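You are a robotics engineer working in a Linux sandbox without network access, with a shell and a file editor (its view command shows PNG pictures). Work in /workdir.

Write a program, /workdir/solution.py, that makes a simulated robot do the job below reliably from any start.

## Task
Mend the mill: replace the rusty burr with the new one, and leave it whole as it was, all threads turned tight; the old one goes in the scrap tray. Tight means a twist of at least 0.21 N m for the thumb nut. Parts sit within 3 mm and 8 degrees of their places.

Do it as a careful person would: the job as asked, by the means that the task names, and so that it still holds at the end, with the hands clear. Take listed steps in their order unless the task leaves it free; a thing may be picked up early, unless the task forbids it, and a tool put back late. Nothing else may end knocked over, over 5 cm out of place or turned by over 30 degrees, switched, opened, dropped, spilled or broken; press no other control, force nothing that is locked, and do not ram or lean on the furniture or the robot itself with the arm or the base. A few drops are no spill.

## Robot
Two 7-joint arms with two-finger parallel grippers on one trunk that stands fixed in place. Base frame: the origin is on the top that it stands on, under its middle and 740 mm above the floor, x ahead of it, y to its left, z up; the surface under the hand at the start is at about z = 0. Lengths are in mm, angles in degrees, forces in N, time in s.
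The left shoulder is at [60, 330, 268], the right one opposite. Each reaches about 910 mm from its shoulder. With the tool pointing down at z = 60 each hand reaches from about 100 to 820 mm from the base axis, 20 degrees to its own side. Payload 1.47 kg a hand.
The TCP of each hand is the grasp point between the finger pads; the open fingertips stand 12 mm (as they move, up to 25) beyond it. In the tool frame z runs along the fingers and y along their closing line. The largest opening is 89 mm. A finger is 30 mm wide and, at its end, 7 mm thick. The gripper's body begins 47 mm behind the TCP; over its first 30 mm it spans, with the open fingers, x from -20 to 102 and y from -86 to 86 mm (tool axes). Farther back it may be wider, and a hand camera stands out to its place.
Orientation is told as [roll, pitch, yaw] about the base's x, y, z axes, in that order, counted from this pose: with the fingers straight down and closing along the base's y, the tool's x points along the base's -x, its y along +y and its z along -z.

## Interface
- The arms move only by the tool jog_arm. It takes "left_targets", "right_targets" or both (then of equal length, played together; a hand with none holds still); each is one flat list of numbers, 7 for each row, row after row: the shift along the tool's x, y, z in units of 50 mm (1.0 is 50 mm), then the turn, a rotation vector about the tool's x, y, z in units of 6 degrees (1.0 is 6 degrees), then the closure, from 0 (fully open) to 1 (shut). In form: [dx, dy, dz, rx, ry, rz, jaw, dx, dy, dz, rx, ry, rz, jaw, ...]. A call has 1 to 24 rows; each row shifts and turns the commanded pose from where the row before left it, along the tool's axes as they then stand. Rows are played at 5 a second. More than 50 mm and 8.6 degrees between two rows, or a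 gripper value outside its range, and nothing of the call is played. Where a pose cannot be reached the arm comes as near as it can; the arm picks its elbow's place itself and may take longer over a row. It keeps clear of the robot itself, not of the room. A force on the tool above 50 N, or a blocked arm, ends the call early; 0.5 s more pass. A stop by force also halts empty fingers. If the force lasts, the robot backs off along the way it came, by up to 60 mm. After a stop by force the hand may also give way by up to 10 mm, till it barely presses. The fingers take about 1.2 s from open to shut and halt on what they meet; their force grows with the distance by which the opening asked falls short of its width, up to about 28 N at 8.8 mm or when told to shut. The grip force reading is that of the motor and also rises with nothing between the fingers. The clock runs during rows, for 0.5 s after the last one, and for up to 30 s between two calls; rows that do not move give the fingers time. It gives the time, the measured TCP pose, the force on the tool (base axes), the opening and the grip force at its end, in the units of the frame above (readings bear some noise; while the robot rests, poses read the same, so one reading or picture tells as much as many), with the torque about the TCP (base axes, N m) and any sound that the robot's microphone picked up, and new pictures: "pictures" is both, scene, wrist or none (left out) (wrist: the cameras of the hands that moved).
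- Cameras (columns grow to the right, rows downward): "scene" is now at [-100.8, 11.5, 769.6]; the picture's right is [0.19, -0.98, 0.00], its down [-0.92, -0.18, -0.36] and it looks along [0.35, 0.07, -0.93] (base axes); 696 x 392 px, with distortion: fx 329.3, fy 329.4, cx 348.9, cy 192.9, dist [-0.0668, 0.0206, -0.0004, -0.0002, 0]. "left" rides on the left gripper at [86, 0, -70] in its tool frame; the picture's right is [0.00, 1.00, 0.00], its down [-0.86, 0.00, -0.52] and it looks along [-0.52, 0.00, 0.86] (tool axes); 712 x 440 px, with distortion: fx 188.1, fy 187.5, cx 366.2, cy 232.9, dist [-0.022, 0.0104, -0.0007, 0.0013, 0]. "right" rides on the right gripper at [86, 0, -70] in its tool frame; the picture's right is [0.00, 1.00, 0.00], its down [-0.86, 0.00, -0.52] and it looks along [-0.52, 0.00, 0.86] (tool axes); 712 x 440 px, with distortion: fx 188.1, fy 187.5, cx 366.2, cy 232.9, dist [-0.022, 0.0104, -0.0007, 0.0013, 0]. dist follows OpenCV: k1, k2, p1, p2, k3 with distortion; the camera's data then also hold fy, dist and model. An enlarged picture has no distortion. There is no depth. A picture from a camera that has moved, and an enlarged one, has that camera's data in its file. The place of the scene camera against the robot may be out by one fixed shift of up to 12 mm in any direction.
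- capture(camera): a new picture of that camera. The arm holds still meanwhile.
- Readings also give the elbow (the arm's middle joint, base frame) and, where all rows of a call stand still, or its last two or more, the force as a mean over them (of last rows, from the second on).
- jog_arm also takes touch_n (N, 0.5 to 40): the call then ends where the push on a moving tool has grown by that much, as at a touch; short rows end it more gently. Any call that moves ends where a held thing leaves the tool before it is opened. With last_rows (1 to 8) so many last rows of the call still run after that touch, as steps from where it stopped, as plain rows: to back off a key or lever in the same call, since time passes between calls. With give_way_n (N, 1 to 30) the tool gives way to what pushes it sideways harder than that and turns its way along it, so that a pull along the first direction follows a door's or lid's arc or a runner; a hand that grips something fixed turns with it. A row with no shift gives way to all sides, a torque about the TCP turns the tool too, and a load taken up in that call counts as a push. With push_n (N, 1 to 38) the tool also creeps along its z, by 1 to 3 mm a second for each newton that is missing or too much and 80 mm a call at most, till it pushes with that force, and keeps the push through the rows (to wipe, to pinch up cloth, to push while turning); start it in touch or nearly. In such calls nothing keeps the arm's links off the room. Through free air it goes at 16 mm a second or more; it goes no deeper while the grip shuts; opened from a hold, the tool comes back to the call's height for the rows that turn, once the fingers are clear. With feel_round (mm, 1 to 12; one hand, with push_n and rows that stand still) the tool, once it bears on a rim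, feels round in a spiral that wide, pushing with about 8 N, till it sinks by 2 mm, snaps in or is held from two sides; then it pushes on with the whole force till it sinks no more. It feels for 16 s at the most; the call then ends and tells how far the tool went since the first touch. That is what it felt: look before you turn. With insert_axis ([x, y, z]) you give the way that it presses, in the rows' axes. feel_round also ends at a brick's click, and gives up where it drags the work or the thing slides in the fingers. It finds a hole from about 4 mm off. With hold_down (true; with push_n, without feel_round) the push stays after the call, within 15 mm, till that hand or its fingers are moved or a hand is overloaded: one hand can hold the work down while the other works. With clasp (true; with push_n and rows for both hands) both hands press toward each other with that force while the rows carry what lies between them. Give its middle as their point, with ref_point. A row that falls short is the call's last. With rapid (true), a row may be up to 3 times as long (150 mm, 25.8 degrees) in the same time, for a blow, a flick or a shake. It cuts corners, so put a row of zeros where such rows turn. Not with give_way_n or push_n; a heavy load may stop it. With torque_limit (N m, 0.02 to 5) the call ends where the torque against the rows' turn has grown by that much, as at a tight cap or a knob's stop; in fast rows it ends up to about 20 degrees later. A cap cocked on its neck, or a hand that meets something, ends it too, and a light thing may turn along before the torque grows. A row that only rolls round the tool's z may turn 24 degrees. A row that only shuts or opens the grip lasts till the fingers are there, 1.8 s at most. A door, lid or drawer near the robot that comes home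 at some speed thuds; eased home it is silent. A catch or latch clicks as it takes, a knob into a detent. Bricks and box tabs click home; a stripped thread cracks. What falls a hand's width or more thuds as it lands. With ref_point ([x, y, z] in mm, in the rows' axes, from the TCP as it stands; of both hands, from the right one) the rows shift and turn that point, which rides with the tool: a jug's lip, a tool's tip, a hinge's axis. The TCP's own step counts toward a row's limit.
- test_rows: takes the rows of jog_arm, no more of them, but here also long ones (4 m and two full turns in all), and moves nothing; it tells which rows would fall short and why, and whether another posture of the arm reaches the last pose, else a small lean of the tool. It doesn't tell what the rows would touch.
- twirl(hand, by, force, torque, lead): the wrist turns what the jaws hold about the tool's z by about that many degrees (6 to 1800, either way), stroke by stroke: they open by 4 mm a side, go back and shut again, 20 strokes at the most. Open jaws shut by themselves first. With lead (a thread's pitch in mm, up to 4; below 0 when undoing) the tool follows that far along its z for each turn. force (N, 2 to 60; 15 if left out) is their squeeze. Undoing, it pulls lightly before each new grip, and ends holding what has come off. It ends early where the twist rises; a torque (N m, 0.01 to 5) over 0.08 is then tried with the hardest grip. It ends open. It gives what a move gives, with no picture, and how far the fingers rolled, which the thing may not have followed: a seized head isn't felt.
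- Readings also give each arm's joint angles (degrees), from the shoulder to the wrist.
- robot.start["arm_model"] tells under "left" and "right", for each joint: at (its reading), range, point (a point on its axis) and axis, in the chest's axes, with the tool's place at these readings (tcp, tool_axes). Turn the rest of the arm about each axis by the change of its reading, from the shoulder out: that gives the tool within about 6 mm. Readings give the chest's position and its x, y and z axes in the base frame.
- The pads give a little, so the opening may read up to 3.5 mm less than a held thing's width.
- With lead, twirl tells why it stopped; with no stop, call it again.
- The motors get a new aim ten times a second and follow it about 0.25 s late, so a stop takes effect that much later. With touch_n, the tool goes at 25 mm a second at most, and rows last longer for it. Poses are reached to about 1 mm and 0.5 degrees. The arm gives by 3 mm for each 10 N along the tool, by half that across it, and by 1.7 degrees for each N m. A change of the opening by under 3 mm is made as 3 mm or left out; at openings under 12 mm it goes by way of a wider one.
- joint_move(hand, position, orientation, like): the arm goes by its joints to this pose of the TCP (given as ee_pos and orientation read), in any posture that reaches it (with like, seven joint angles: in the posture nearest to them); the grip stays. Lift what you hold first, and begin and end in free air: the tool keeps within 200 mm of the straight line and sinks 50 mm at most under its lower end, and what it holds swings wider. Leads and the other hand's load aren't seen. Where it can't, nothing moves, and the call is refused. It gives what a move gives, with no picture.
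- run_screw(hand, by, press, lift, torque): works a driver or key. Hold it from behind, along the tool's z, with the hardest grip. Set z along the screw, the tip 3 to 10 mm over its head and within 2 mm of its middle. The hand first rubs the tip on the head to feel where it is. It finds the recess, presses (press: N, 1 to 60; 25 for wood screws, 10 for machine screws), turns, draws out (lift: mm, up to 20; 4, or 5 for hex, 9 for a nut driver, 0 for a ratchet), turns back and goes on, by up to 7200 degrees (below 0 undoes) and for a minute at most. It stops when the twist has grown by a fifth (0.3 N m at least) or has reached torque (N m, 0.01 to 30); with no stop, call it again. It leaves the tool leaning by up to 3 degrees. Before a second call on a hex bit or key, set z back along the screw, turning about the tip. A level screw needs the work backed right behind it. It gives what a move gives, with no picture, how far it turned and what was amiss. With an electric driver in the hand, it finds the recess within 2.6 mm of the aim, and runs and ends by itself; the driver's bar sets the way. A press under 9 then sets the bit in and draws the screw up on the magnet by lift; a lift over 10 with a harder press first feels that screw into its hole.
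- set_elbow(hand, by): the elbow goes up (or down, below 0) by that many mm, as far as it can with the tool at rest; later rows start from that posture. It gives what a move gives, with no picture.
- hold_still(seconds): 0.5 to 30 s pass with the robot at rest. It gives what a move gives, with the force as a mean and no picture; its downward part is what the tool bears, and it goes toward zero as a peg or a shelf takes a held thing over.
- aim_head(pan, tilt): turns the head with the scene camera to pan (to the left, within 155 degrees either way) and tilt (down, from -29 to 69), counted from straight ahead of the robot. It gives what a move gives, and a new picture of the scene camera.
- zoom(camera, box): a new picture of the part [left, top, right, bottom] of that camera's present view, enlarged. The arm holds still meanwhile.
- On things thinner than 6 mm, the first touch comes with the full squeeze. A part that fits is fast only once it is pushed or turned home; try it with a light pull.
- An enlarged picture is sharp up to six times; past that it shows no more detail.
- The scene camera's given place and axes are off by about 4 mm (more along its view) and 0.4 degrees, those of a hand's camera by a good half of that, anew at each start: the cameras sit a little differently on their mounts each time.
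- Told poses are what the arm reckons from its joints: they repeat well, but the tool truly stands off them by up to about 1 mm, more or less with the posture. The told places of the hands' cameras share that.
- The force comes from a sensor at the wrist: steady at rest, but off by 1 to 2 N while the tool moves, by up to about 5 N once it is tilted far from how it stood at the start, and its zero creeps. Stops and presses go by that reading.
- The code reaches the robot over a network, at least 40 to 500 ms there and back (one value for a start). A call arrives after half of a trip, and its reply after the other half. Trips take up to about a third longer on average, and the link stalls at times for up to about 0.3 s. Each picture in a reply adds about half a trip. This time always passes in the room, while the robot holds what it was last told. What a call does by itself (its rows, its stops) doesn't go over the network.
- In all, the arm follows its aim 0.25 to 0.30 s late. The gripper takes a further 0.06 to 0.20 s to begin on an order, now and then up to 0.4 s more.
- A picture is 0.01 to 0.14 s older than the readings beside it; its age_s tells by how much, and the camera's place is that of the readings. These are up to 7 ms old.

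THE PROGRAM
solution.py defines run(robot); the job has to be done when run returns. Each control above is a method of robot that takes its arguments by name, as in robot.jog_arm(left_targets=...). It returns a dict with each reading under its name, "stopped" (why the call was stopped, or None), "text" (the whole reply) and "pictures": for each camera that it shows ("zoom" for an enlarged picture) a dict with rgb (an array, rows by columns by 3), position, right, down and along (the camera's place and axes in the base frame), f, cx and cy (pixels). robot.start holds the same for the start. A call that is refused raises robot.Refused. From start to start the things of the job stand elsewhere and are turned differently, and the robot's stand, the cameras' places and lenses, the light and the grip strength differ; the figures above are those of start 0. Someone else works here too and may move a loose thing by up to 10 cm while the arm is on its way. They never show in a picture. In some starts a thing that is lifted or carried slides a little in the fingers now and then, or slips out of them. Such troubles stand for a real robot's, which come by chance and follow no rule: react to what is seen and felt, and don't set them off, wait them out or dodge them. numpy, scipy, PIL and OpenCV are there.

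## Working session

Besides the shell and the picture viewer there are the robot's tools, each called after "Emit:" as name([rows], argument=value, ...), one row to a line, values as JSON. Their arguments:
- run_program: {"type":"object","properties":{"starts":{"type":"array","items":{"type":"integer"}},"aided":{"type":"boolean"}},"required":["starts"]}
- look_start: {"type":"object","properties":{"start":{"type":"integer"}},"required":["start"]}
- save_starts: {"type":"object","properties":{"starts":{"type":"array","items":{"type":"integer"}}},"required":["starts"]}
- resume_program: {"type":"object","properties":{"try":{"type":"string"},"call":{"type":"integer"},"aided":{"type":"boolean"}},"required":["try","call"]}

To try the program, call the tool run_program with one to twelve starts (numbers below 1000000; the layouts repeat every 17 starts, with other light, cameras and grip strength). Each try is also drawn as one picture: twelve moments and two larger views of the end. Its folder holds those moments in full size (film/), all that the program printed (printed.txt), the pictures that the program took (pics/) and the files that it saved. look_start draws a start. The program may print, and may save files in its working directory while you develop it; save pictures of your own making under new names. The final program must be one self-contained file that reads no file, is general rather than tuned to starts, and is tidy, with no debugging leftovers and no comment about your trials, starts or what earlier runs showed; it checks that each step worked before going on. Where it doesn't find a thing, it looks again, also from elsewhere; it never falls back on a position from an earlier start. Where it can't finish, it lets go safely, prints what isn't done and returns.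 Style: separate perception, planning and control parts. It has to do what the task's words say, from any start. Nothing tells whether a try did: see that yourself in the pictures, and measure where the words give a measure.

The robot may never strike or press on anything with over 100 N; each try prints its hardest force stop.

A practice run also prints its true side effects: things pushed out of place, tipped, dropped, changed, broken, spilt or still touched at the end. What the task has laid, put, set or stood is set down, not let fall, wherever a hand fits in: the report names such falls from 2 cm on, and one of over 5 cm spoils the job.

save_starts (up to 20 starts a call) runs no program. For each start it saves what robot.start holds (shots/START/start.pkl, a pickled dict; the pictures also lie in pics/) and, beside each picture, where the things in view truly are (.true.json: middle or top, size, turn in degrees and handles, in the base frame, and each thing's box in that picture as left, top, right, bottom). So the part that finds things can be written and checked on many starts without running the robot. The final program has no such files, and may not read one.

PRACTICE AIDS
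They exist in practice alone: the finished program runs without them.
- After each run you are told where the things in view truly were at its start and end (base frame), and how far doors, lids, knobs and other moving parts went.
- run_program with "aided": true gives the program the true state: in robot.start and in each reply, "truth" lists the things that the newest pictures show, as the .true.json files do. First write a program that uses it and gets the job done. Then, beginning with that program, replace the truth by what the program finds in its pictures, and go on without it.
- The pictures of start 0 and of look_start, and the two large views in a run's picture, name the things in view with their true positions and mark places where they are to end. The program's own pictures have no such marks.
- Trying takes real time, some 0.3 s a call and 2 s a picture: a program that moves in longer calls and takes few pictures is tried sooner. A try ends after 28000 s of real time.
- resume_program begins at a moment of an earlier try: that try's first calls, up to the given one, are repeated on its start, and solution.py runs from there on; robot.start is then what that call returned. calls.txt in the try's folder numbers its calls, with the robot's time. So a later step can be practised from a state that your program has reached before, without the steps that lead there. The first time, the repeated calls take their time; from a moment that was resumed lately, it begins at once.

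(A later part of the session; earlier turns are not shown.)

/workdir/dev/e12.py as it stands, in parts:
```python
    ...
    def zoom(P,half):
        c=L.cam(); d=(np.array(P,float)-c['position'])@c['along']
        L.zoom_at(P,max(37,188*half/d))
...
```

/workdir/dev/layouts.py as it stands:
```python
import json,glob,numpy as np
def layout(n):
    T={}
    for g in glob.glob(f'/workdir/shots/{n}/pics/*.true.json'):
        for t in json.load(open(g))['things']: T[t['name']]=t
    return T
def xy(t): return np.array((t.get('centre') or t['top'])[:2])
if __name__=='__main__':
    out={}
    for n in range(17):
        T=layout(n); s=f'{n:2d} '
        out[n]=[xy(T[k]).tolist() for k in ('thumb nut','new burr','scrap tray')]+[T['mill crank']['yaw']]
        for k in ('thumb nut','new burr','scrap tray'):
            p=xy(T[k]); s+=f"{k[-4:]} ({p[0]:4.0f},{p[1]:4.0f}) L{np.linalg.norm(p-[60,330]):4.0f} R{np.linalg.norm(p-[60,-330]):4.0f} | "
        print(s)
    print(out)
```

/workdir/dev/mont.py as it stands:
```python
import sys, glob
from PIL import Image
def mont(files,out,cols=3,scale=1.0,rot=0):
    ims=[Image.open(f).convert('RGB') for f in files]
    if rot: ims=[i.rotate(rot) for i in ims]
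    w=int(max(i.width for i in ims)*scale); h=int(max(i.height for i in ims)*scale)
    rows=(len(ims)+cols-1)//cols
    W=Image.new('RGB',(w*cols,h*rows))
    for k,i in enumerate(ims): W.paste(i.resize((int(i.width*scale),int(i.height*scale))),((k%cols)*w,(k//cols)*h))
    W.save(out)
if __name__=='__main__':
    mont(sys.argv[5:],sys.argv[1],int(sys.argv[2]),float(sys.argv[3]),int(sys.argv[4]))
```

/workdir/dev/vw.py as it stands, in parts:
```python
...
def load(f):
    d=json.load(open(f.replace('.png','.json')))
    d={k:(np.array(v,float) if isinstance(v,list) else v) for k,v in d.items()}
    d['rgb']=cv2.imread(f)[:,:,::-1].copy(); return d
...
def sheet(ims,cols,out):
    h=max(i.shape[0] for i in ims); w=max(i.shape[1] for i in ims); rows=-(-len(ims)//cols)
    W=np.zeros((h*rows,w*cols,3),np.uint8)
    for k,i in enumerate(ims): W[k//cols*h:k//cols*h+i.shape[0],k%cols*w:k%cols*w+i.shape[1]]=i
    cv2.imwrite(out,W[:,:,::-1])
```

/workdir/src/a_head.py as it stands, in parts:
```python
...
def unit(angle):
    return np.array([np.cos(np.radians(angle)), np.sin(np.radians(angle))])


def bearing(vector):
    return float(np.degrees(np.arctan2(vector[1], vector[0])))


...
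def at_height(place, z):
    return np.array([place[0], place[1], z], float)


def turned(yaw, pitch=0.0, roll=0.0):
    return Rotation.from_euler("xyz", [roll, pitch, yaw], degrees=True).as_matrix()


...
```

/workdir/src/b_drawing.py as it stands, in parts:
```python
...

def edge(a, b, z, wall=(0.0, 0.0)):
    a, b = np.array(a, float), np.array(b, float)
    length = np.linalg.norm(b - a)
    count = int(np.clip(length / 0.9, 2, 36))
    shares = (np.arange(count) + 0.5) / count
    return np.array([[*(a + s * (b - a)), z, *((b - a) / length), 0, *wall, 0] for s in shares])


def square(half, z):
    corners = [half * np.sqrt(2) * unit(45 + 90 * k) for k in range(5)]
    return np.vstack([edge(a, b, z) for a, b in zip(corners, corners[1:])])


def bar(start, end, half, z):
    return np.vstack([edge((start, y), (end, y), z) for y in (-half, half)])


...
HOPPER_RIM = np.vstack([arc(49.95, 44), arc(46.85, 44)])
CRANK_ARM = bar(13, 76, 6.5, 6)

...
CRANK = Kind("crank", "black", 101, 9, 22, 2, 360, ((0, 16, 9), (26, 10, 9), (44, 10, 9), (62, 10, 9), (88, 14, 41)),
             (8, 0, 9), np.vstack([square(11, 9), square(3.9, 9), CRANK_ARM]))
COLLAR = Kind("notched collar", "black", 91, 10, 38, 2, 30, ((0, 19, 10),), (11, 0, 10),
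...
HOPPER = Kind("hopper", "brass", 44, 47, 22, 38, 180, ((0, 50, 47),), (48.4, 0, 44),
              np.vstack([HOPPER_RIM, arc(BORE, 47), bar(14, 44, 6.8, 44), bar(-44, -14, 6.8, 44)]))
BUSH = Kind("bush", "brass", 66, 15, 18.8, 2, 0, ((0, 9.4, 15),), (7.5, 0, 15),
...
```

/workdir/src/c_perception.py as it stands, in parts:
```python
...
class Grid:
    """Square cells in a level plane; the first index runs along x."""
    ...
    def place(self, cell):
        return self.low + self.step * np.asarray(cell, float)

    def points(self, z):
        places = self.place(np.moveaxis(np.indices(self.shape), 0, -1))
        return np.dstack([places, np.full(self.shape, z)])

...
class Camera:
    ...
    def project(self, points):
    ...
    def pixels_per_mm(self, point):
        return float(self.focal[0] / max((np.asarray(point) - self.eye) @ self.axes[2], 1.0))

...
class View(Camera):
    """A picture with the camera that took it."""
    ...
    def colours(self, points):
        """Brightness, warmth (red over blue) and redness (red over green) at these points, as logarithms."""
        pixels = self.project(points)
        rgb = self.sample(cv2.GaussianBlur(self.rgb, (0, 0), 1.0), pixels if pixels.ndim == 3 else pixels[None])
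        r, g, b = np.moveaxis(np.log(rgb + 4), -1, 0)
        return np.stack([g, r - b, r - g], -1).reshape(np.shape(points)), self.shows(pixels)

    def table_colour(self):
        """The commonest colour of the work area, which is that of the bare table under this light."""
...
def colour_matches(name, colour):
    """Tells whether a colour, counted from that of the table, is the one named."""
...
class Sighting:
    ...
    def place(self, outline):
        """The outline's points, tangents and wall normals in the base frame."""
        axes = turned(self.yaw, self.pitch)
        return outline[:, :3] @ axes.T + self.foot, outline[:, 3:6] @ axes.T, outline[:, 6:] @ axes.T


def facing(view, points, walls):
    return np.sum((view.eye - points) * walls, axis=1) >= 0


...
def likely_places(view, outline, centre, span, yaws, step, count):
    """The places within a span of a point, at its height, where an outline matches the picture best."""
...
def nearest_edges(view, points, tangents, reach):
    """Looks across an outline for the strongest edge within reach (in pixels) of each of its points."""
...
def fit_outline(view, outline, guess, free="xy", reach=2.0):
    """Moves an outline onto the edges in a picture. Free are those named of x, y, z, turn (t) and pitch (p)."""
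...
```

```bash
cd /workdir; cat dev/e5.py dev/e6.py dev/e8.py; ls shots; ls shots/1; cat shots/1/pics/*scene.true.json 2>/dev/null | head -c 2500
```

```text
def run(robot):
    L=Arm(robot,'left')
    M=[212,-100]
    def views(z,half=40):
        L.go(M+[170],down(-90)); L.zoom_at(M+[z],half)
        L.go([212,-40,150]); L.zoom_at(M+[z],half)
        L.go([212,-160,170]); L.zoom_at(M+[z],half)
        L.go(M+[170])
    def take(name,tip,w,spot,h):
        L.grip(w+14); L.go(M+[170],down(-90))
        L.goz(tip+25,step=8,touch_n=4); L.show('at '+name)
        L.grip(0,2); L.show('grip')
        z=L.cp[2]
        L.zoom_at(M+[tip+8],50)
        for dz in (3,8,20):
            L.goz(z+dz,step=3,touch_n=8); L.show('up')
        L.goz(z+h,step=8,touch_n=8); L.show('up')
        L.zoom_at(M+[tip+8+h],60)
        truth(robot,'left',name)
        L.go(list(spot)+[L.cp[2]]); L.goz(z-(122-h)+25); L.goz(15,step=2,touch_n=3); L.show('set')
        L.grip(w+14,2); truth(robot,'left',name); L.zoom_at(list(spot)+[10],70); L.goz(200)
    L.goz(170); L.go(M+[170],down(-90))
    take('crank',103,22,[330,-100],35)
    views(110)
    take('collar',93,38,[260,40],45)
    views(105)
    take('hopper',82,20,[150,-220],90)
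    views(95,50)
    take('bush',68,19,[200,40],70)
    views(85,60)
    take('rusty',56,20,[247,167],110)
    views(70,70)
def run(robot):
    L=Arm(robot,'left')
    M=[212,-100]
    for yaw in (-90,0,-45,-135,180):
        rows=L.rows(np.array([105,-14,200.]),down(yaw),step=400,ang=200)+[[0,0,145/50,0,0,0,L.jaw]]
        r=robot.test_rows(left_targets=[float(x) for r in rows for x in r]); print(yaw,r['text'], [k for k in r])
    def put(name,spot,tip0,w,tipmill,h,yaw=-90,off=(0,0)):
        L.goz(200); L.grip(w+14); L.go(list(spot)+[200],down(yaw))
        L.goz(tip0+45); L.goz(tip0+25,step=8,touch_n=4); L.show('at '+name)
        L.grip(0,2); L.show('grip')
        z=tipmill+25
        L.goz(z+h); L.go([M[0]+off[0],M[1]+off[1],z+h],down(-90)); truth(robot,'left',name)
        L.zoom_at(M+[tipmill+h],60)
        L.goz(z-4,step=4,touch_n=5); L.show('down')
        truth(robot,'left',name)
        L.grip(w+14,2); truth(robot,'left',name); L.zoom_at(M+[tipmill+8],60); L.goz(200)
    put('burr',[105,-14],30,22,56,103,yaw=0)
    put('bush',[200,40],2,19,68,62)
    put('hopper',[151,-221],38,22,82,84)
    put('collar',[259,40],2,38,93,37)
    put('crank',[330,-98],2,22,103,27)
def run(robot):
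    L=Arm(robot,'left')
    def roll(deg,per=24,dz=0,**kw):
        n=int(np.ceil(abs(deg)/per))
        return L.play([[0,0,dz/n/50,0,0,deg/n/6,L.jaw]]*n,**kw)
    def tr(tag=''):
        r=robot.capture(camera='left'); t={t['name']:t for t in r['truth']}
        n=t['thumb nut']; c=t['mill crank']
        ex=[t for t in L.last['text'].split('\n') if not t.startswith(('time','left','right','chest','head','stopped'))]
        print(tag,'yaw',L.rd('orientation')[2],'Tz',L.rd('torque')[2],'w',L.rd('gripper_width'),'nut',n['yaw'],'crank',c['centre'][:2],c['yaw'],'collar',t['notched collar']['yaw'],(L.last['stopped'] or '')[:20],ex)
    roll(-40)
    for lim in (0.15,0.2,0.25,0.3,0.3,0.35,0.35,0.4,0.4,0.5,0.5,0.6):
        L.grip(0,2); tr('  grip')
        roll(24,per=2,torque_limit=lim); tr('lim %g'%lim)
        L.grip(38)
        if L.rd('orientation')[2]>0 and L.rd('orientation')[2]<60: roll(-120)
    L.twirl(by=90,force=30,torque=0.5,lead=1); tr('twirl'); print(L.last['stopped'])
    L.goz(180); L.go([212,-100,180],down(-90)); L.grip(40); L.go([206,-160,180]); L.goz(127,step=8); tr('at bar')
    L.grip(0,2); L.show('bar'); tr()
    for i in range(5):
        L.play([[0,0,0,0,0,-2/6,L.jaw]]); 
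        L.go(L.cp+[2.1,0,0]); L.show('push'); tr()
    L.grip(40); tr()
0
1
10
11
12
13
14
15
16
2
3
4
5
6
7
8
9
pics
start.pkl
{"time_s": 0.0, "things": [{"name": "new burr", "centre": [146.0, 200.0, 20.0], "size": [51.0, 51.0, 40.0], "yaw": -38.0, "tilt": 0, "foot_top_z": [0.0, 40.0], "box": [300, 200, 317, 216]}, {"name": "brass bush", "centre": [150.0, 62.0, 74.0], "size": [19.0, 19.0, 15.0], "yaw": -135.0, "tilt": 0, "foot_top_z": [66.0, 81.0]}, {"name": "brass hopper", "centre": [150.0, 62.0, 68.0], "size": [100.0, 100.0, 47.0], "yaw": -135.0, "tilt": 0, "foot_top_z": [44.0, 91.0], "box": [335, 190, 371, 225]}, {"name": "notched collar", "centre": [150.0, 62.0, 96.0], "size": [38.0, 38.0, 10.0], "yaw": -135.0, "tilt": 0, "foot_top_z": [91.0, 101.0], "box": [345, 203, 360, 214]}, {"name": "mill crank", "centre": [118.0, 30.0, 121.0], "size": [112.0, 24.0, 41.0], "yaw": -135.0, "tilt": 0, "foot_top_z": [101.0, 142.0], "box": [351, 205, 377, 237]}, {"name": "thumb nut", "centre": [150.0, 62.0, 118.0], "size": [29.0, 29.0, 16.0], "yaw": -135.0, "tilt": 0, "foot_top_z": [110.0, 126.0], "box": [347, 197, 359, 209]}, {"name": "rusty burr", "centre": [150.0, 62.0, 46.0], "size": [51.0, 51.0, 40.0], "yaw": -135.0, "tilt": 0, "foot_top_z": [26.0, 66.0], "box": [345, 209, 361, 220]}, {"name": "scrap tray", "top": [272.0, 233.0, 4.0], "size": [124.0, 94.0], "yaw": 127.0}, {"name": "leaflet", "centre": [487.0, 76.0, 133.0], "size": [420.0, 193.0, 265.0], "yaw": -116.0, "tilt": 0, "foot_top_z": [0.0, 265.0], "box": [309, 25, 458, 181]}]}
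```

View /workdir/start0/pics/000_scene.png

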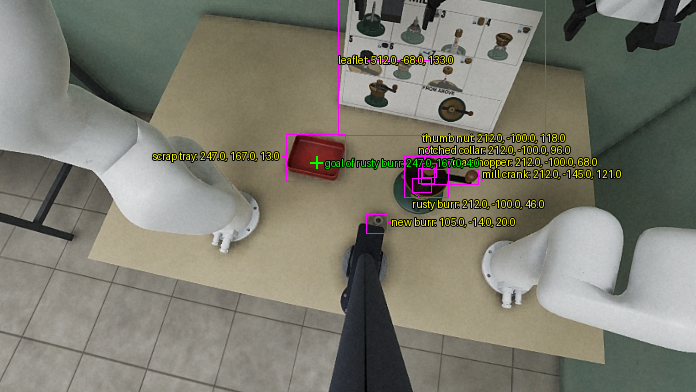

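```bash
cd /workdir; ls runs/020_start1/pics; python3 dev/mont.py pics/a.png 3 0.75 0 $(for n in 1 3 10 11; do ls runs/020_start$n/pics/*.png | grep -v "000_" | head -3; done)
```

```text
000_left.json
000_left.png
000_right.json
000_right.png
000_scene.json
000_scene.png
004_scene.json
004_scene.png
005_zoom.json
005_zoom.png
006_zoom.json
006_zoom.png
010_right.json
010_right.png
011_zoom.json
011_zoom.png
017_zoom.json
017_zoom.png
020_zoom.json
020_zoom.png
023_zoom.json
023_zoom.png
027_zoom.json
027_zoom.png
030_zoom.json
030_zoom.png
034_zoom.json
034_zoom.png
036_zoom.json
036_zoom.png
040_zoom.json
040_zoom.png
042_zoom.json
042_zoom.png
```

View /workdir/pics/a.png

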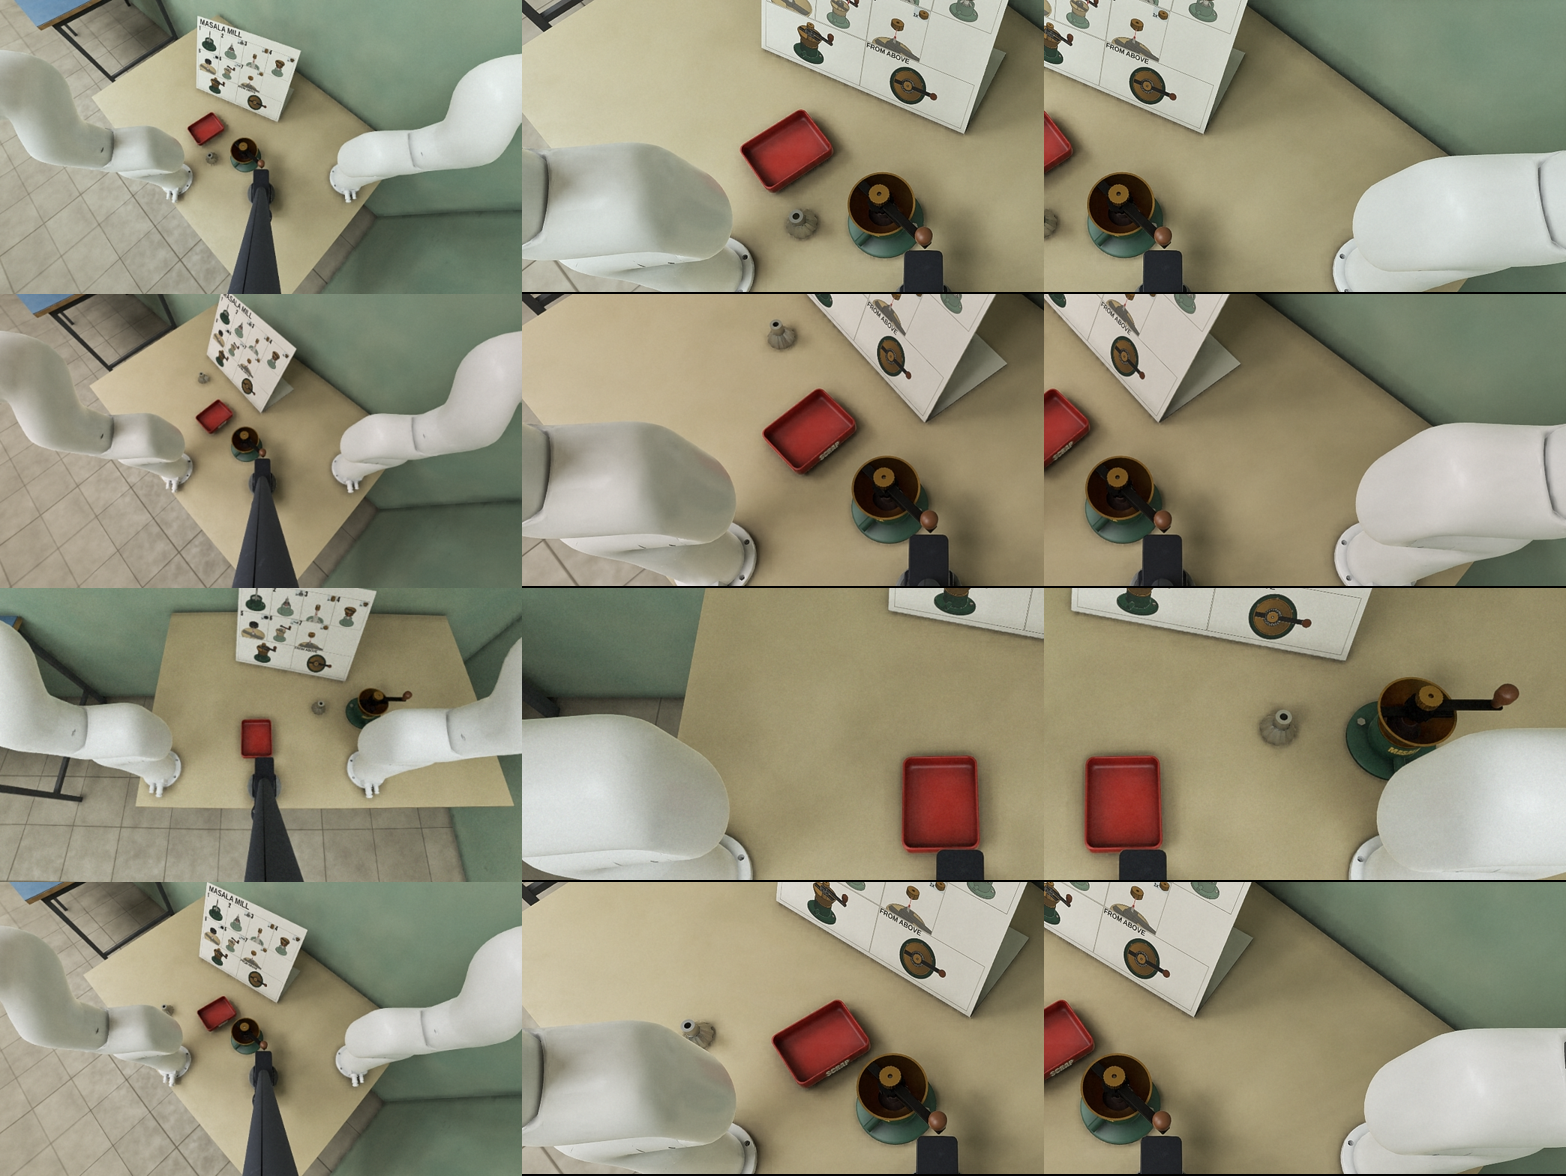

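```bash
cd /workdir; python3 dev/mont.py pics/a.png 3 0.8 0 $(ls runs/019_start0/pics/*zoom.png | sed -n '1p;2p;9p;10p;11p;12p') $(ls runs/020_start1/pics/*zoom.png | sed -n '4p;6p;8p'); python3 - <<'E'
import pickle
s=pickle.load(open('/workdir/shots/1/start.pkl','rb'))
print(s.keys()); print(s['arm_model']); print({k:v for k,v in s['pictures']['left'].items() if k!='rgb'})
E
```

```text
dict_keys(['stopped', 'text', 'time', 'left_ee_pos', 'left_orientation', 'left_force', 'left_torque', 'left_gripper_width', 'left_gripper_force', 'left_joint angles', 'left_elbow', 'right_ee_pos', 'right_orientation', 'right_force', 'right_torque', 'right_gripper_width', 'right_gripper_force', 'right_joint angles', 'right_elbow', 'chest position', 'chest axes', 'head pan, tilt', 'pictures', 'arm_model'])
{'left': {'at': [-58.42, -28.95, 22.25, 113.92, 10.56, 93.14, 141.84], 'range': [[-175.0, 175.0], [-116.0, 118.0], [-175.0, 175.0], [-3.0, 181.0], [-175.0, 175.0], [-95.0, 178.0], [-175.0, 175.0]], 'point': [[60.0, 330.0, 0.0], [60.0, 330.0, 0.0], [-14.3, 209.2, 256.4], [24.9, 235.0, 279.9], [299.4, 432.5, 374.7], [299.4, 432.5, 374.7], [359.1, 479.4, 277.7]], 'axis': [[0.0, 0.0, -1.0], [-0.8519, 0.5236, 0.0], [0.2534, 0.4123, -0.8751], [-0.615, 0.7669, 0.1832], [-0.7853, -0.6167, -0.0546], [-0.6177, 0.7864, 0.0003], [0.0003, -0.0001, 1.0]], 'slides': [False, False, False, False, False, False, False], 'tcp': [359.1, 479.5, 127.9], 'tool_axes': [[-1.0, 0.0003, 0.0003], [0.0003, 1.0, 0.0001], [-0.0003, 0.0001, -1.0]]}, 'right': {'at': [40.75, 2.35, 5.87, 86.06, -0.26, 91.64, -133.39], 'range': [[-175.0, 175.0], [-116.0, 118.0], [-175.0, 175.0], [-3.0, 181.0], [-175.0, 175.0], [-95.0, 178.0], [-175.0, 175.0]], 'point': [[60.0, -330.0, 0.0], [60.0, -330.0, 0.0], [69.1, -322.1, 292.8], [105.1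, -284.0, 290.6], [339.1, -37.0, 377.7], [339.1, -37.0, 377.7], [391.3, 18.1, 280.6]], 'axis': [[0.0, 0.0, 1.0], [-0.6527, 0.7576, 0.0], [0.0311, 0.0268, 0.9992], [-0.7267, 0.6869, 0.0042], [0.6867, 0.7264, 0.0279], [-0.7267, 0.687, -0.0004], [-0.0001, -0.0007, -1.0]], 'slides': [False, False, False, False, False, False, False], 'tcp': [391.3, 18.0, 130.8], 'tool_axes': [[-1.0, 0.0001, 0.0001], [0.0001, 1.0, -0.0007], [-0.0001, -0.0007, -1.0]]}}
{'position': array([274.3, 479.4, 466.3]), 'right': array([0.0013, 1.    , 0.0011]), 'down': array([ 0.8554, -0.0017,  0.5179]), 'along': array([ 5.179e-01,  3.000e-04, -8.554e-01]), 'f': 188.1, 'cx': 366.2, 'cy': 232.9, 'fy': 187.5, 'dist': array([-0.022 ,  0.0104, -0.0007,  0.0013,  0.    ]), 'model': 'radial', 'age_s': 0.021}
```

View /workdir/pics/a.png

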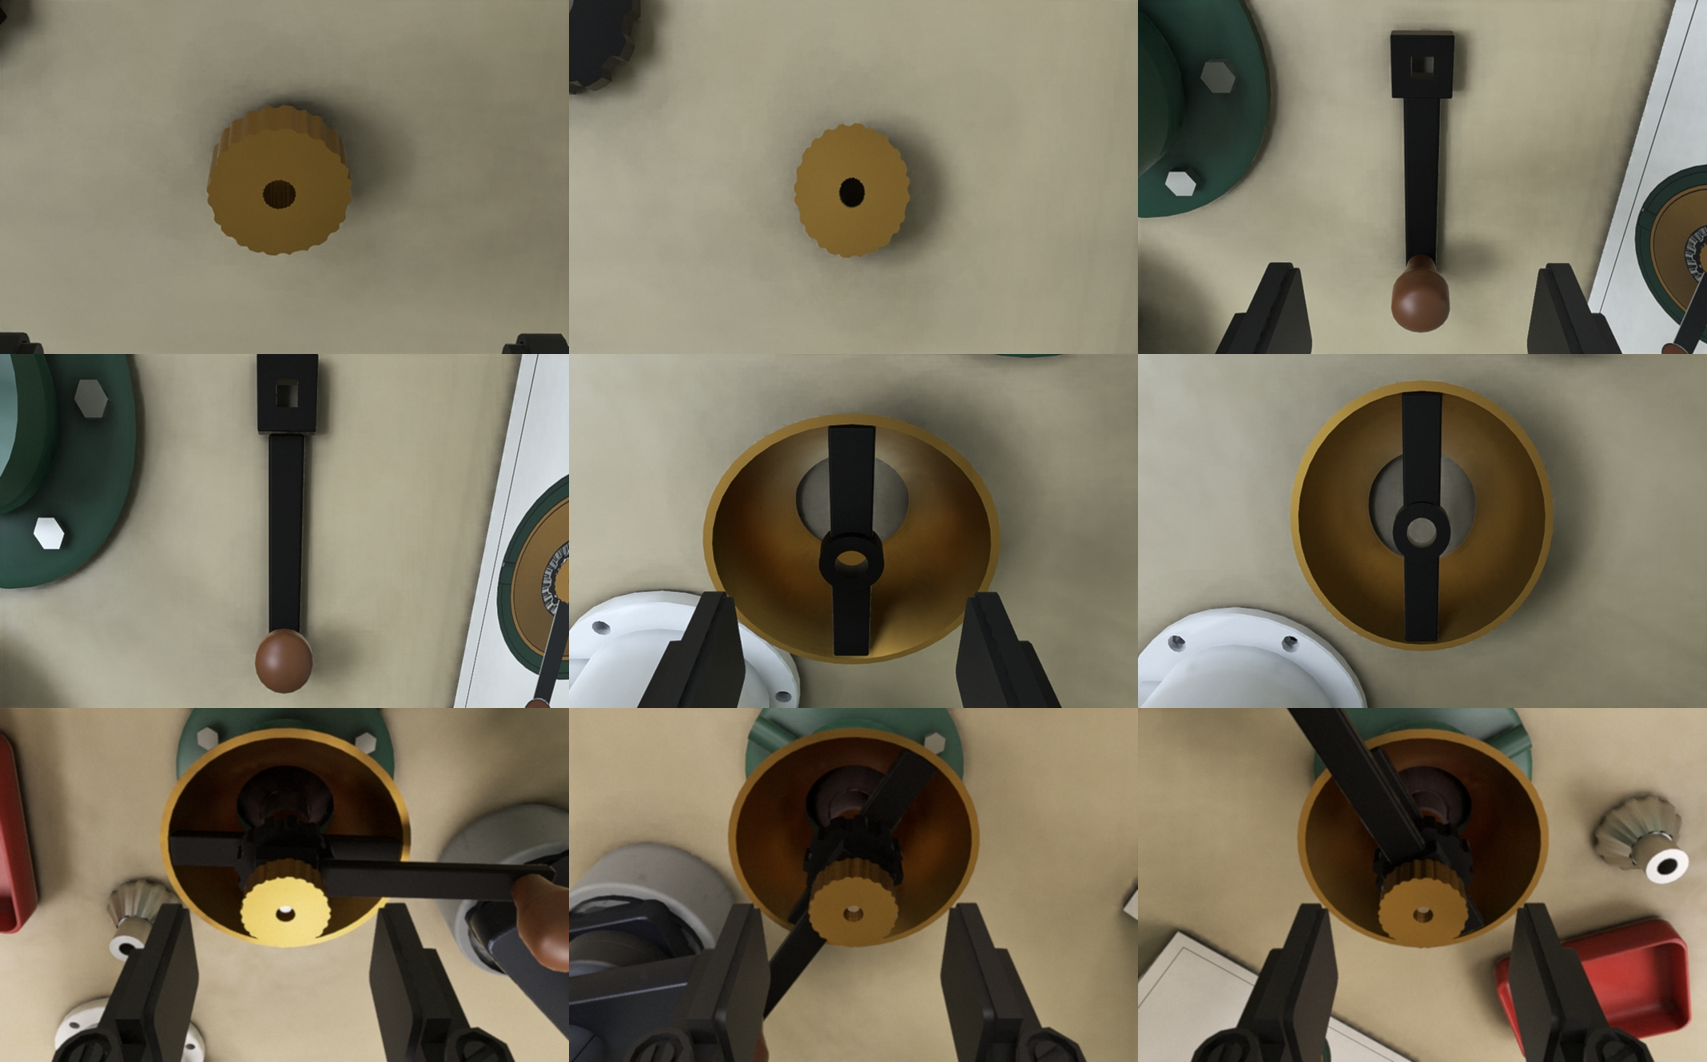

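```bash
cd /workdir; cat > dev/src.py <<'E'
import sys,glob; sys.path.insert(0,'/workdir/dev')
import time
def source(upto='z'): return ''.join(open(f).read() for f in sorted(glob.glob('/workdir/src/*.py')) if f.split('/')[-1][0]<=upto)
E
cat > dev/t2.py <<'E'
from src import *
exec(source('c'))
from vw import load,rect,sheet
from layouts import layout,xy
np.set_printoptions(precision=2,suppress=True,linewidth=160)
CM=np.array([[0,1,0],[-.8554,0,-.518],[-.518,0,.8554]])
ALL=[]
for n in (0,1,3,5,10,11,13):
    M=xy(layout(n)['thumb nut']); cy=layout(n)['mill crank']['yaw']
    P=[load(f) for f in sorted(glob.glob(f'/workdir/runs/020_start{n}/pics/*zoom.png'))[3:-2]]
    A=[];b=[];Rs=[]
    for p in P:
        v=View(p); R=v.axes.T@CM; Rs.append(R)
        g=likely_places(v,MILL_OUTLINE,at_height(M,0),25,[0],0.8,1)[0]
        f=fit_outline(v,MILL_OUTLINE,g,'xyz')
        if abs(v.eye[2]-230)<5:
            A.append(np.hstack([np.eye(3)[:,:2],-R])); b.append(f.foot)
    x=np.linalg.lstsq(np.vstack(A),np.hstack(b),rcond=None)[0]
    print(n,'mill err',x[:2]-M,'shift',x[2:],'res',(np.vstack(A)@x-np.hstack(b)).reshape(-1,3).std(0))
    for p,R in zip(P,Rs):
        v=View(p,R@x[2:]); f=fit_outline(v,MILL_OUTLINE,Sighting(at_height(x[:2],0),0),'xyz')
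        ALL.append((v,f,cy))
        if abs(v.eye[2]-230)>5: print('    high',v.eye[2].round(),f.foot-at_height(x[:2],0),f.support)
def score(o):
    s=[]
    for v,f,cy in ALL:
        pts,t,w=Sighting(f.foot,cy).place(o); e,a,fo=nearest_edges(v,pts,t,3*1.0)
        d=np.abs(((v.project(pts)-e)*a).sum(1))/v.pixels_per_mm(pts.mean(0))
        s.append(np.mean(fo*np.exp(-(d/0.25)**2)))
    return np.mean(s)
print('crank bar')
for z in np.arange(101,111,1.): print(z,np.array([score(bar(52,76,h,z)) for h in np.arange(5.5,7.6,.25)]))
print('bridge')
for z in np.arange(80,92,1.): print(z,np.array([score(np.vstack([bar(22,44,h,z),bar(-44,-22,h,z)])) for h in np.arange(5.5,7.6,.25)]))
print('nut',np.array([score(arc(r,126)) for r in np.arange(13.5,15,.1)]))
print('hole',np.array([score(arc(r,126)) for r in np.arange(2.7,3.7,.1)]))
E
cd dev; time python3 t2.py
```

```text
0 mill err [-0.49  0.04] shift [ 1.32  0.79 -2.23] res [0.08 0.06 0.18]
    high 294.0 [0.   0.15 0.11] 0.95
    high 273.0 [-0.12  0.    0.04] 0.85
1 mill err [-0.53 -0.01] shift [ 1.25  0.39 -1.75] res [0.12 0.09 0.15]
    high 293.0 [-0.19 -0.18 -0.36] 0.9133333333333333
    high 273.0 [-0.11  0.11 -0.25] 0.83
3 mill err [-0.44 -0.17] shift [-1.72  1.37 -0.07] res [0.06 0.06 0.08]
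    high 291.0 [ 0.01 -0.1   0.26] 0.92
    high 270.0 [-0.03  0.09  0.21] 0.86
5 mill err [-1.04 -0.45] shift [ 3.01  0.22 -3.54] res [0.1  0.07 0.17]
    high 235.0 [-0.04  0.04  0.02] 0.81
    high 295.0 [-0.18 -0.21  0.24] 0.8666666666666667
10 mill err [0.25 0.63] shift [-1.9  -0.27  0.72] res [0.1  0.02 0.17]
    high 290.0 [ 0.11 -0.11  0.05] 0.9
11 mill err [-0.68  1.26] shift [ 1.73 -1.19 -0.31] res [0.1  0.05 0.15]
    high 291.0 [0.04 0.32 0.11] 0.9033333333333333
    high 270.0 [ 0.17  0.39 -0.99] 0.8433333333333334
13 mill err [-0.37  0.24] shift [2.02 0.22 1.91] res [0.08 0.03 0.13]
    high 289.0 [-0.14  0.16  0.05] 0.9033333333333333
    high 268.0 [-0.25  0.38 -0.38] 0.8466666666666667
crank bar
101.0 [0.05 0.06 0.11 0.21 0.19 0.14 0.15 0.12 0.04]
102.0 [0.06 0.05 0.04 0.04 0.12 0.3  0.33 0.14 0.04]
103.0 [0.12 0.1  0.04 0.03 0.05 0.13 0.26 0.3  0.2 ]
104.0 [0.09 0.09 0.09 0.1  0.07 0.15 0.2  0.15 0.22]
105.0 [0.08 0.1  0.06 0.06 0.14 0.31 0.32 0.22 0.17]
106.0 [0.2  0.1  0.04 0.09 0.26 0.46 0.35 0.17 0.07]
107.0 [0.09 0.21 0.33 0.3  0.23 0.26 0.18 0.08 0.09]
108.0 [0.19 0.18 0.14 0.18 0.29 0.25 0.13 0.08 0.08]
109.0 [0.12 0.07 0.05 0.08 0.17 0.24 0.21 0.13 0.08]
110.0 [0.08 0.04 0.04 0.09 0.15 0.14 0.1  0.11 0.13]
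bridge
80.0 [0.19 0.2  0.15 0.12 0.1  0.09 0.08 0.1  0.12]
81.0 [0.06 0.13 0.24 0.24 0.16 0.11 0.08 0.08 0.11]
82.0 [0.08 0.07 0.09 0.15 0.27 0.24 0.13 0.11 0.12]
83.0 [0.09 0.09 0.08 0.07 0.07 0.19 0.33 0.24 0.14]
84.0 [0.09 0.09 0.11 0.1  0.08 0.08 0.12 0.28 0.34]
85.0 [0.13 0.13 0.13 0.13 0.11 0.09 0.07 0.14 0.21]
86.0 [0.17 0.13 0.16 0.14 0.14 0.14 0.1  0.18 0.22]
87.0 [0.13 0.2  0.17 0.1  0.17 0.25 0.27 0.22 0.12]
88.0 [0.04 0.09 0.2  0.26 0.24 0.22 0.24 0.23 0.13]
89.0 [0.08 0.13 0.16 0.18 0.19 0.2  0.19 0.22 0.18]
90.0 [0.12 0.12 0.09 0.08 0.11 0.14 0.21 0.24 0.17]
91.0 [0.08 0.08 0.08 0.07 0.09 0.13 0.15 0.18 0.18]
nut [0.02 0.04 0.08 0.14 0.23 0.33 0.42 0.5  0.55 0.57 0.54 0.47 0.35 0.24 0.15]
hole [0.07 0.16 0.31 0.53 0.73 0.84 0.78 0.61 0.39 0.22]
real	0m7.240s
user	0m7.060s
sys	0m0.300s
```

```bash
cd /workdir/dev; cat >> t2.py <<'E'
def wall(a,b,low,high):
    out=np.array([b[1]-a[1],a[0]-b[0]])/np.hypot(b[0]-a[0],b[1]-a[1])
    return np.vstack([edge(a,b,high,-out),edge(a,b,low,out)])
def sbar(s,e,h,lo,hi): return np.vstack([wall((s,-h),(e,-h),lo,hi),wall((e,h),(s,h),lo,hi)])
def score2(o):
    s=[]
    for v,f,cy in ALL:
        pts,t,w=Sighting(f.foot,cy).place(o); k=facing(v,pts,w); pts,t=pts[k],t[k]; e,a,fo=nearest_edges(v,pts,t,3*1.0)
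        d=np.abs(((v.project(pts)-e)*a).sum(1))/v.pixels_per_mm(pts.mean(0))
        s.append(np.mean(fo*np.exp(-(d/0.25)**2)))
    return np.mean(s)
from scipy.optimize import minimize
for name,fn,x0 in (('bar',lambda x:sbar(52,76,*x),[6.8,102.5,106]),('bridge',lambda x:np.vstack([sbar(22,44,*x),sbar(-44,-22,*x)]),[7,83,87.5])):
    r=minimize(lambda x:-score2(fn(x)),x0,method='Nelder-Mead',options=dict(xatol=.03,fatol=.003,initial_simplex=np.array(x0)+np.vstack([np.zeros(3),np.diag([.2,.5,.5])]))); print(name,r.x,r.fun)
E
sed -i "s/^print('crank bar')/if 0: print('crank bar')/; s/^for z in np.arange(101,111,1.)/for z in []/; s/^for z in np.arange(80,92,1.)/for z in []/" t2.py; python3 t2.py | tail -2; cd ..; python3 dev/mont.py pics/a.png 4 0.62 0 $(ls runs/008_start0/pics/*zoom.png | head -28)
```

```text
bar [  6.81 101.96 105.89] -0.6193235884411885
bridge [ 7.29 83.6  86.48] -0.477867626324404
```

View /workdir/pics/a.png

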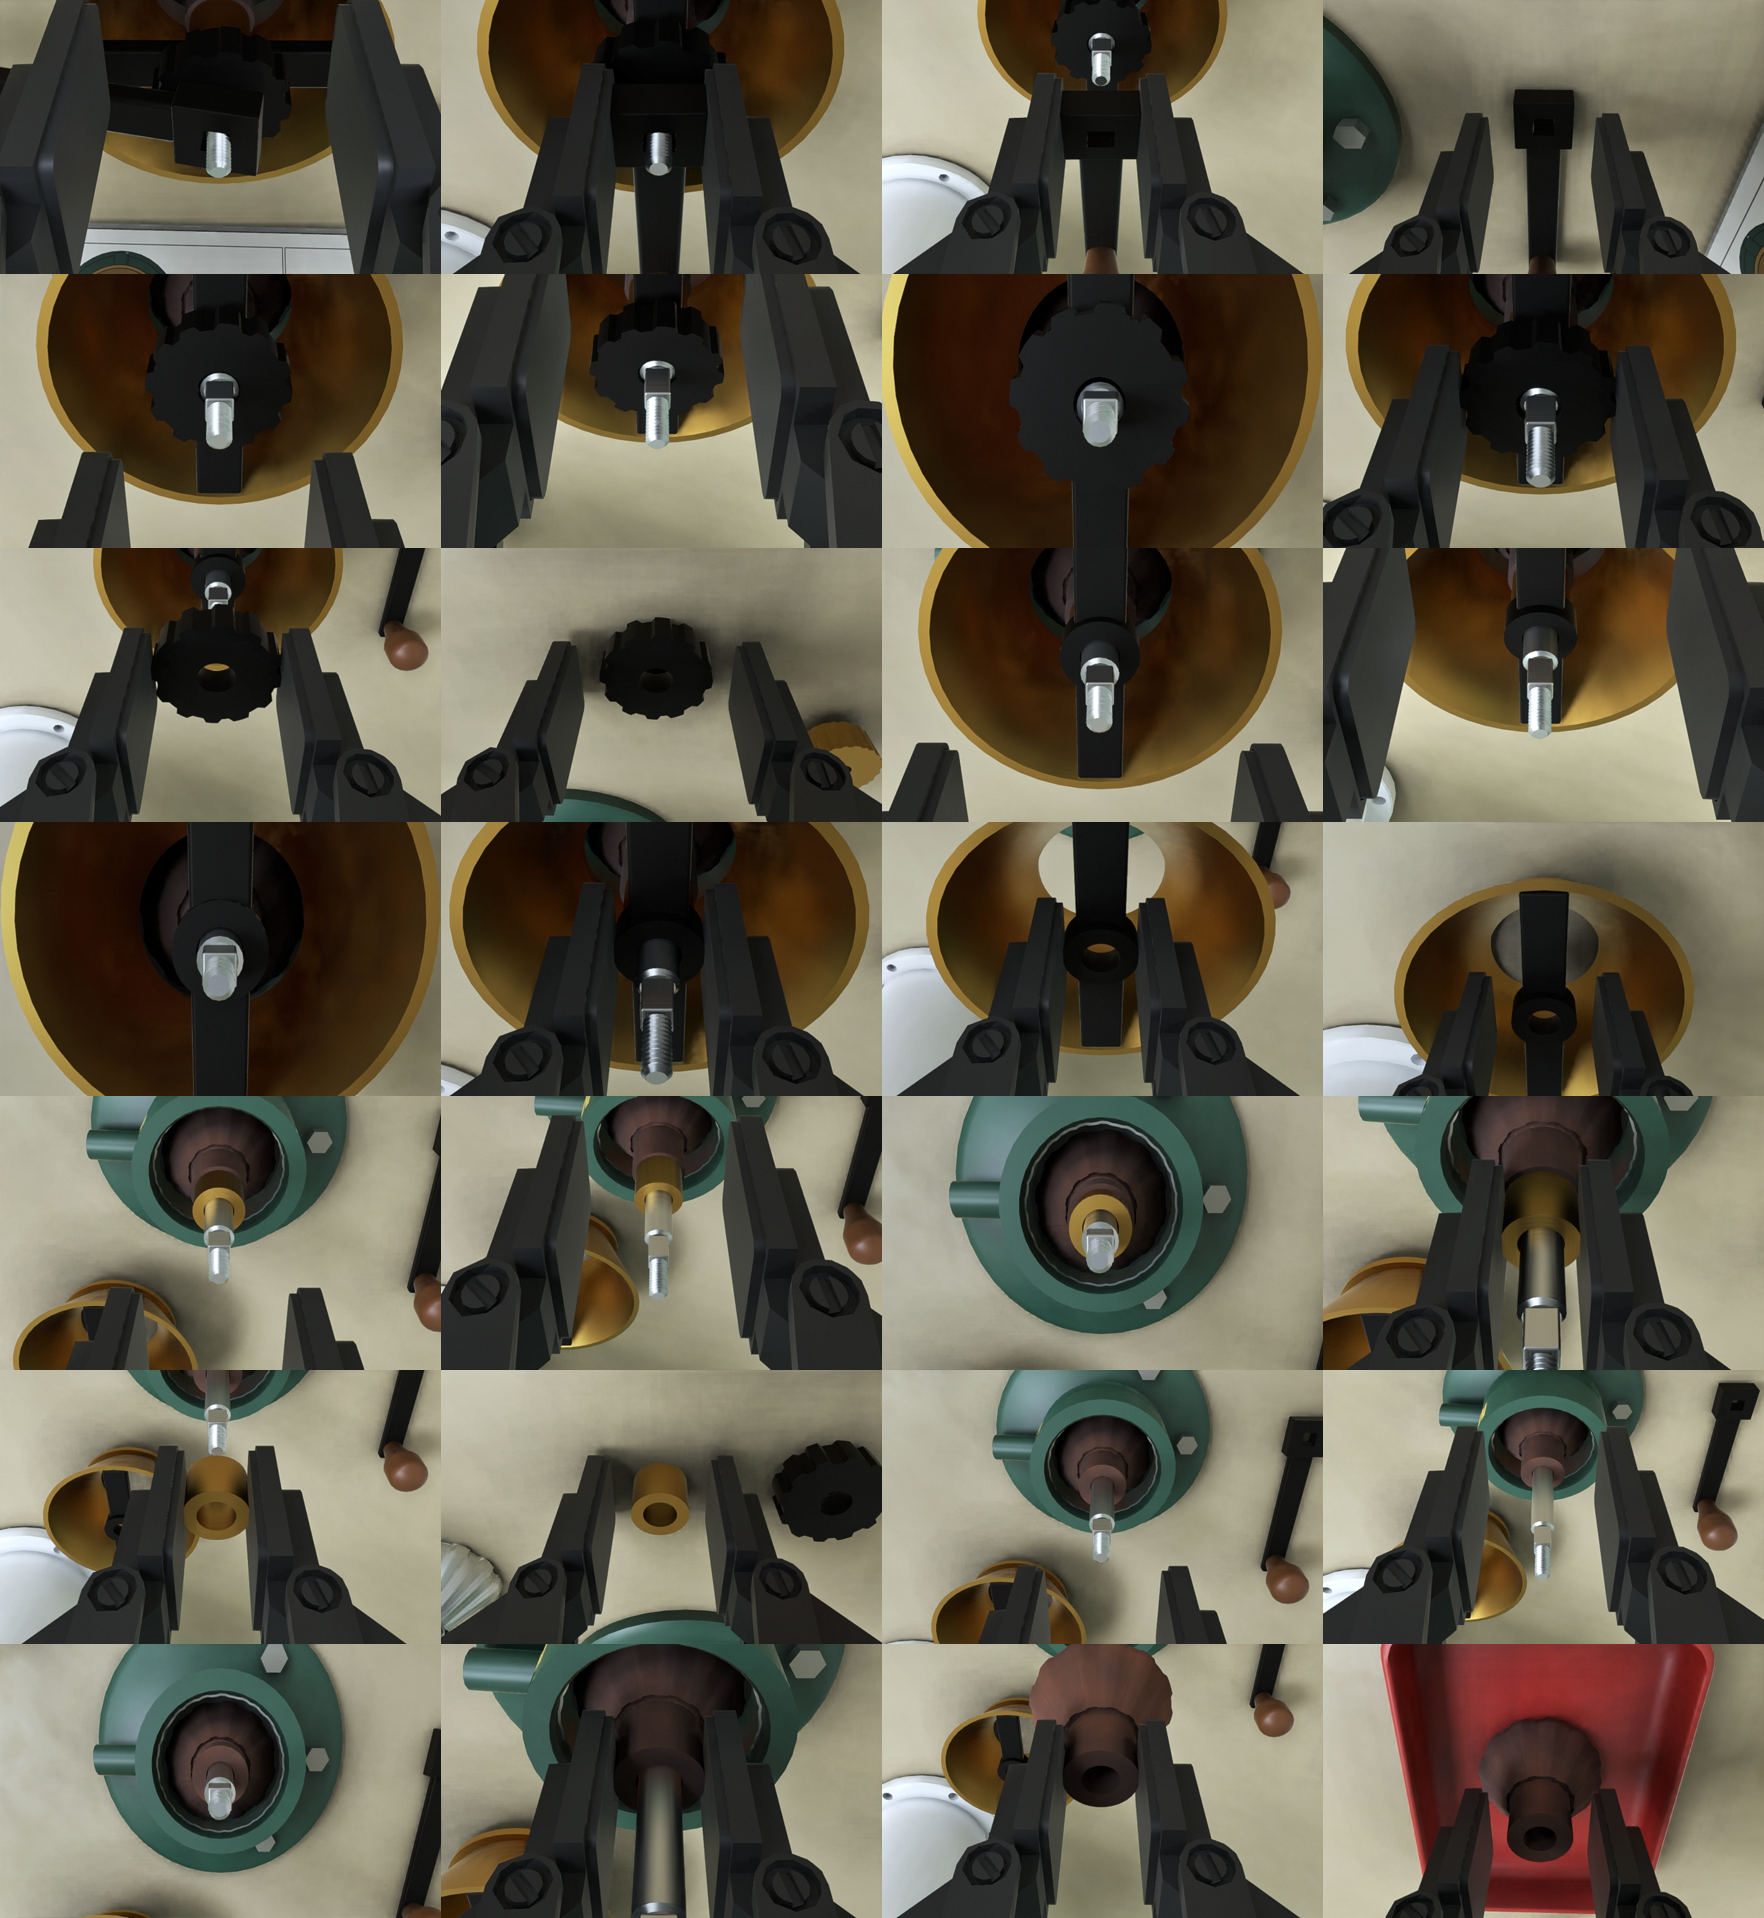

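```bash
cd /workdir; python3 - <<'E'
import re
s=open('src/b_drawing.py').read()
s=s.replace('''def square(half, z):
    corners = [half * np.sqrt(2) * unit(45 + 90 * k) for k in range(5)]
    return np.vstack([edge(a, b, z) for a, b in zip(corners, corners[1:])])


def bar(start, end, half, z):
    return np.vstack([edge((start, y), (end, y), z) for y in (-half, half)])
''','''def wall(a, b, low, high):
    """The silhouette of a wall that faces right on the way from a to b: its foot from the front, else its top."""
    out = unit(bearing(np.subtract(b, a)) - 90)
    return np.vstack([edge(a, b, low, out), edge(a, b, high, -out)])


def block(half, low, high):
    corners = [half * np.sqrt(2) * unit(45 + 90 * k) for k in range(5)]
    return np.vstack([wall(a, b, low, high) for a, b in zip(corners, corners[1:])])


def bar(start, end, half, low, high):
    return np.vstack([wall((start, -half), (end, -half), low, high), wall((end, half), (start, half), low, high)])
''')
s=s.replace('def edge(a, b, z, wall=(0.0, 0.0))','def edge(a, b, z, out=(0.0, 0.0))').replace("0, *wall, 0]","0, *out, 0]")
s=s.replace("CRANK_ARM = bar(13, 76, 6.5, 6)","CRANK_ARM = bar(16, 74, 6.8, 1, 4.9)")
s=s.replace("np.vstack([square(11, 9), square(3.9, 9), CRANK_ARM])","np.vstack([block(11, 0, 9), CRANK_ARM])")
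s=s.replace("bar(14, 44, 6.8, 44), bar(-44, -14, 6.8, 44)","bar(14, 44, 7.3, 39.6, 42.5), bar(-44, -14, 7.3, 39.6, 42.5)")
s=s.replace("14.35","14.4")
open('src/b_drawing.py','w').write(s)
E
cat > dev/t3.py <<'E'
from src import *
exec(source('c'))
from vw import load,rect,sheet
from layouts import layout,xy
G=Grid((-150,-700),(750,700),5)
ims=[]
for n in (0,1,3,5,10,11,13):
    D=f'/workdir/runs/020_start{n}/pics/'
    fs=[D+'004_scene.png',D+'000_left.png',D+'000_right.png',D+'000_scene.png']+[f for f in glob.glob(D+'010_*.png')]
    acc=np.zeros(G.shape,np.uint8); im=np.zeros(G.shape+(3,),np.uint8)
    for i,f in enumerate(fs):
        v=View(load(f)); c,sh=v.colours(G.points(0)); m=colour_matches('table',c-v.table_colour())&sh
        im[...,[0,1,2,0,1][i]]|=(m*[160,160,160,95,95][i]).astype(np.uint8)
    L=layout(n); lf=L['leaflet']; im=cv2.resize(im,None,fx=2,fy=2,interpolation=0)
    P=np.array([xy(lf)+turned(lf['yaw'])[:2,:2]@[a*210,b*96.5] for a,b in((1,1),(1,-1),(-1,-1),(-1,1))])
    cv2.polylines(im,[((P-G.low)/2.5)[:,::-1].astype(np.int32)],True,(255,128,0))
    ims.append(im[::-1,::-1].copy())
sheet(ims,3,'/workdir/pics/a.png')
E
cd dev; python3 t3.py
```

```text
(no output)
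```

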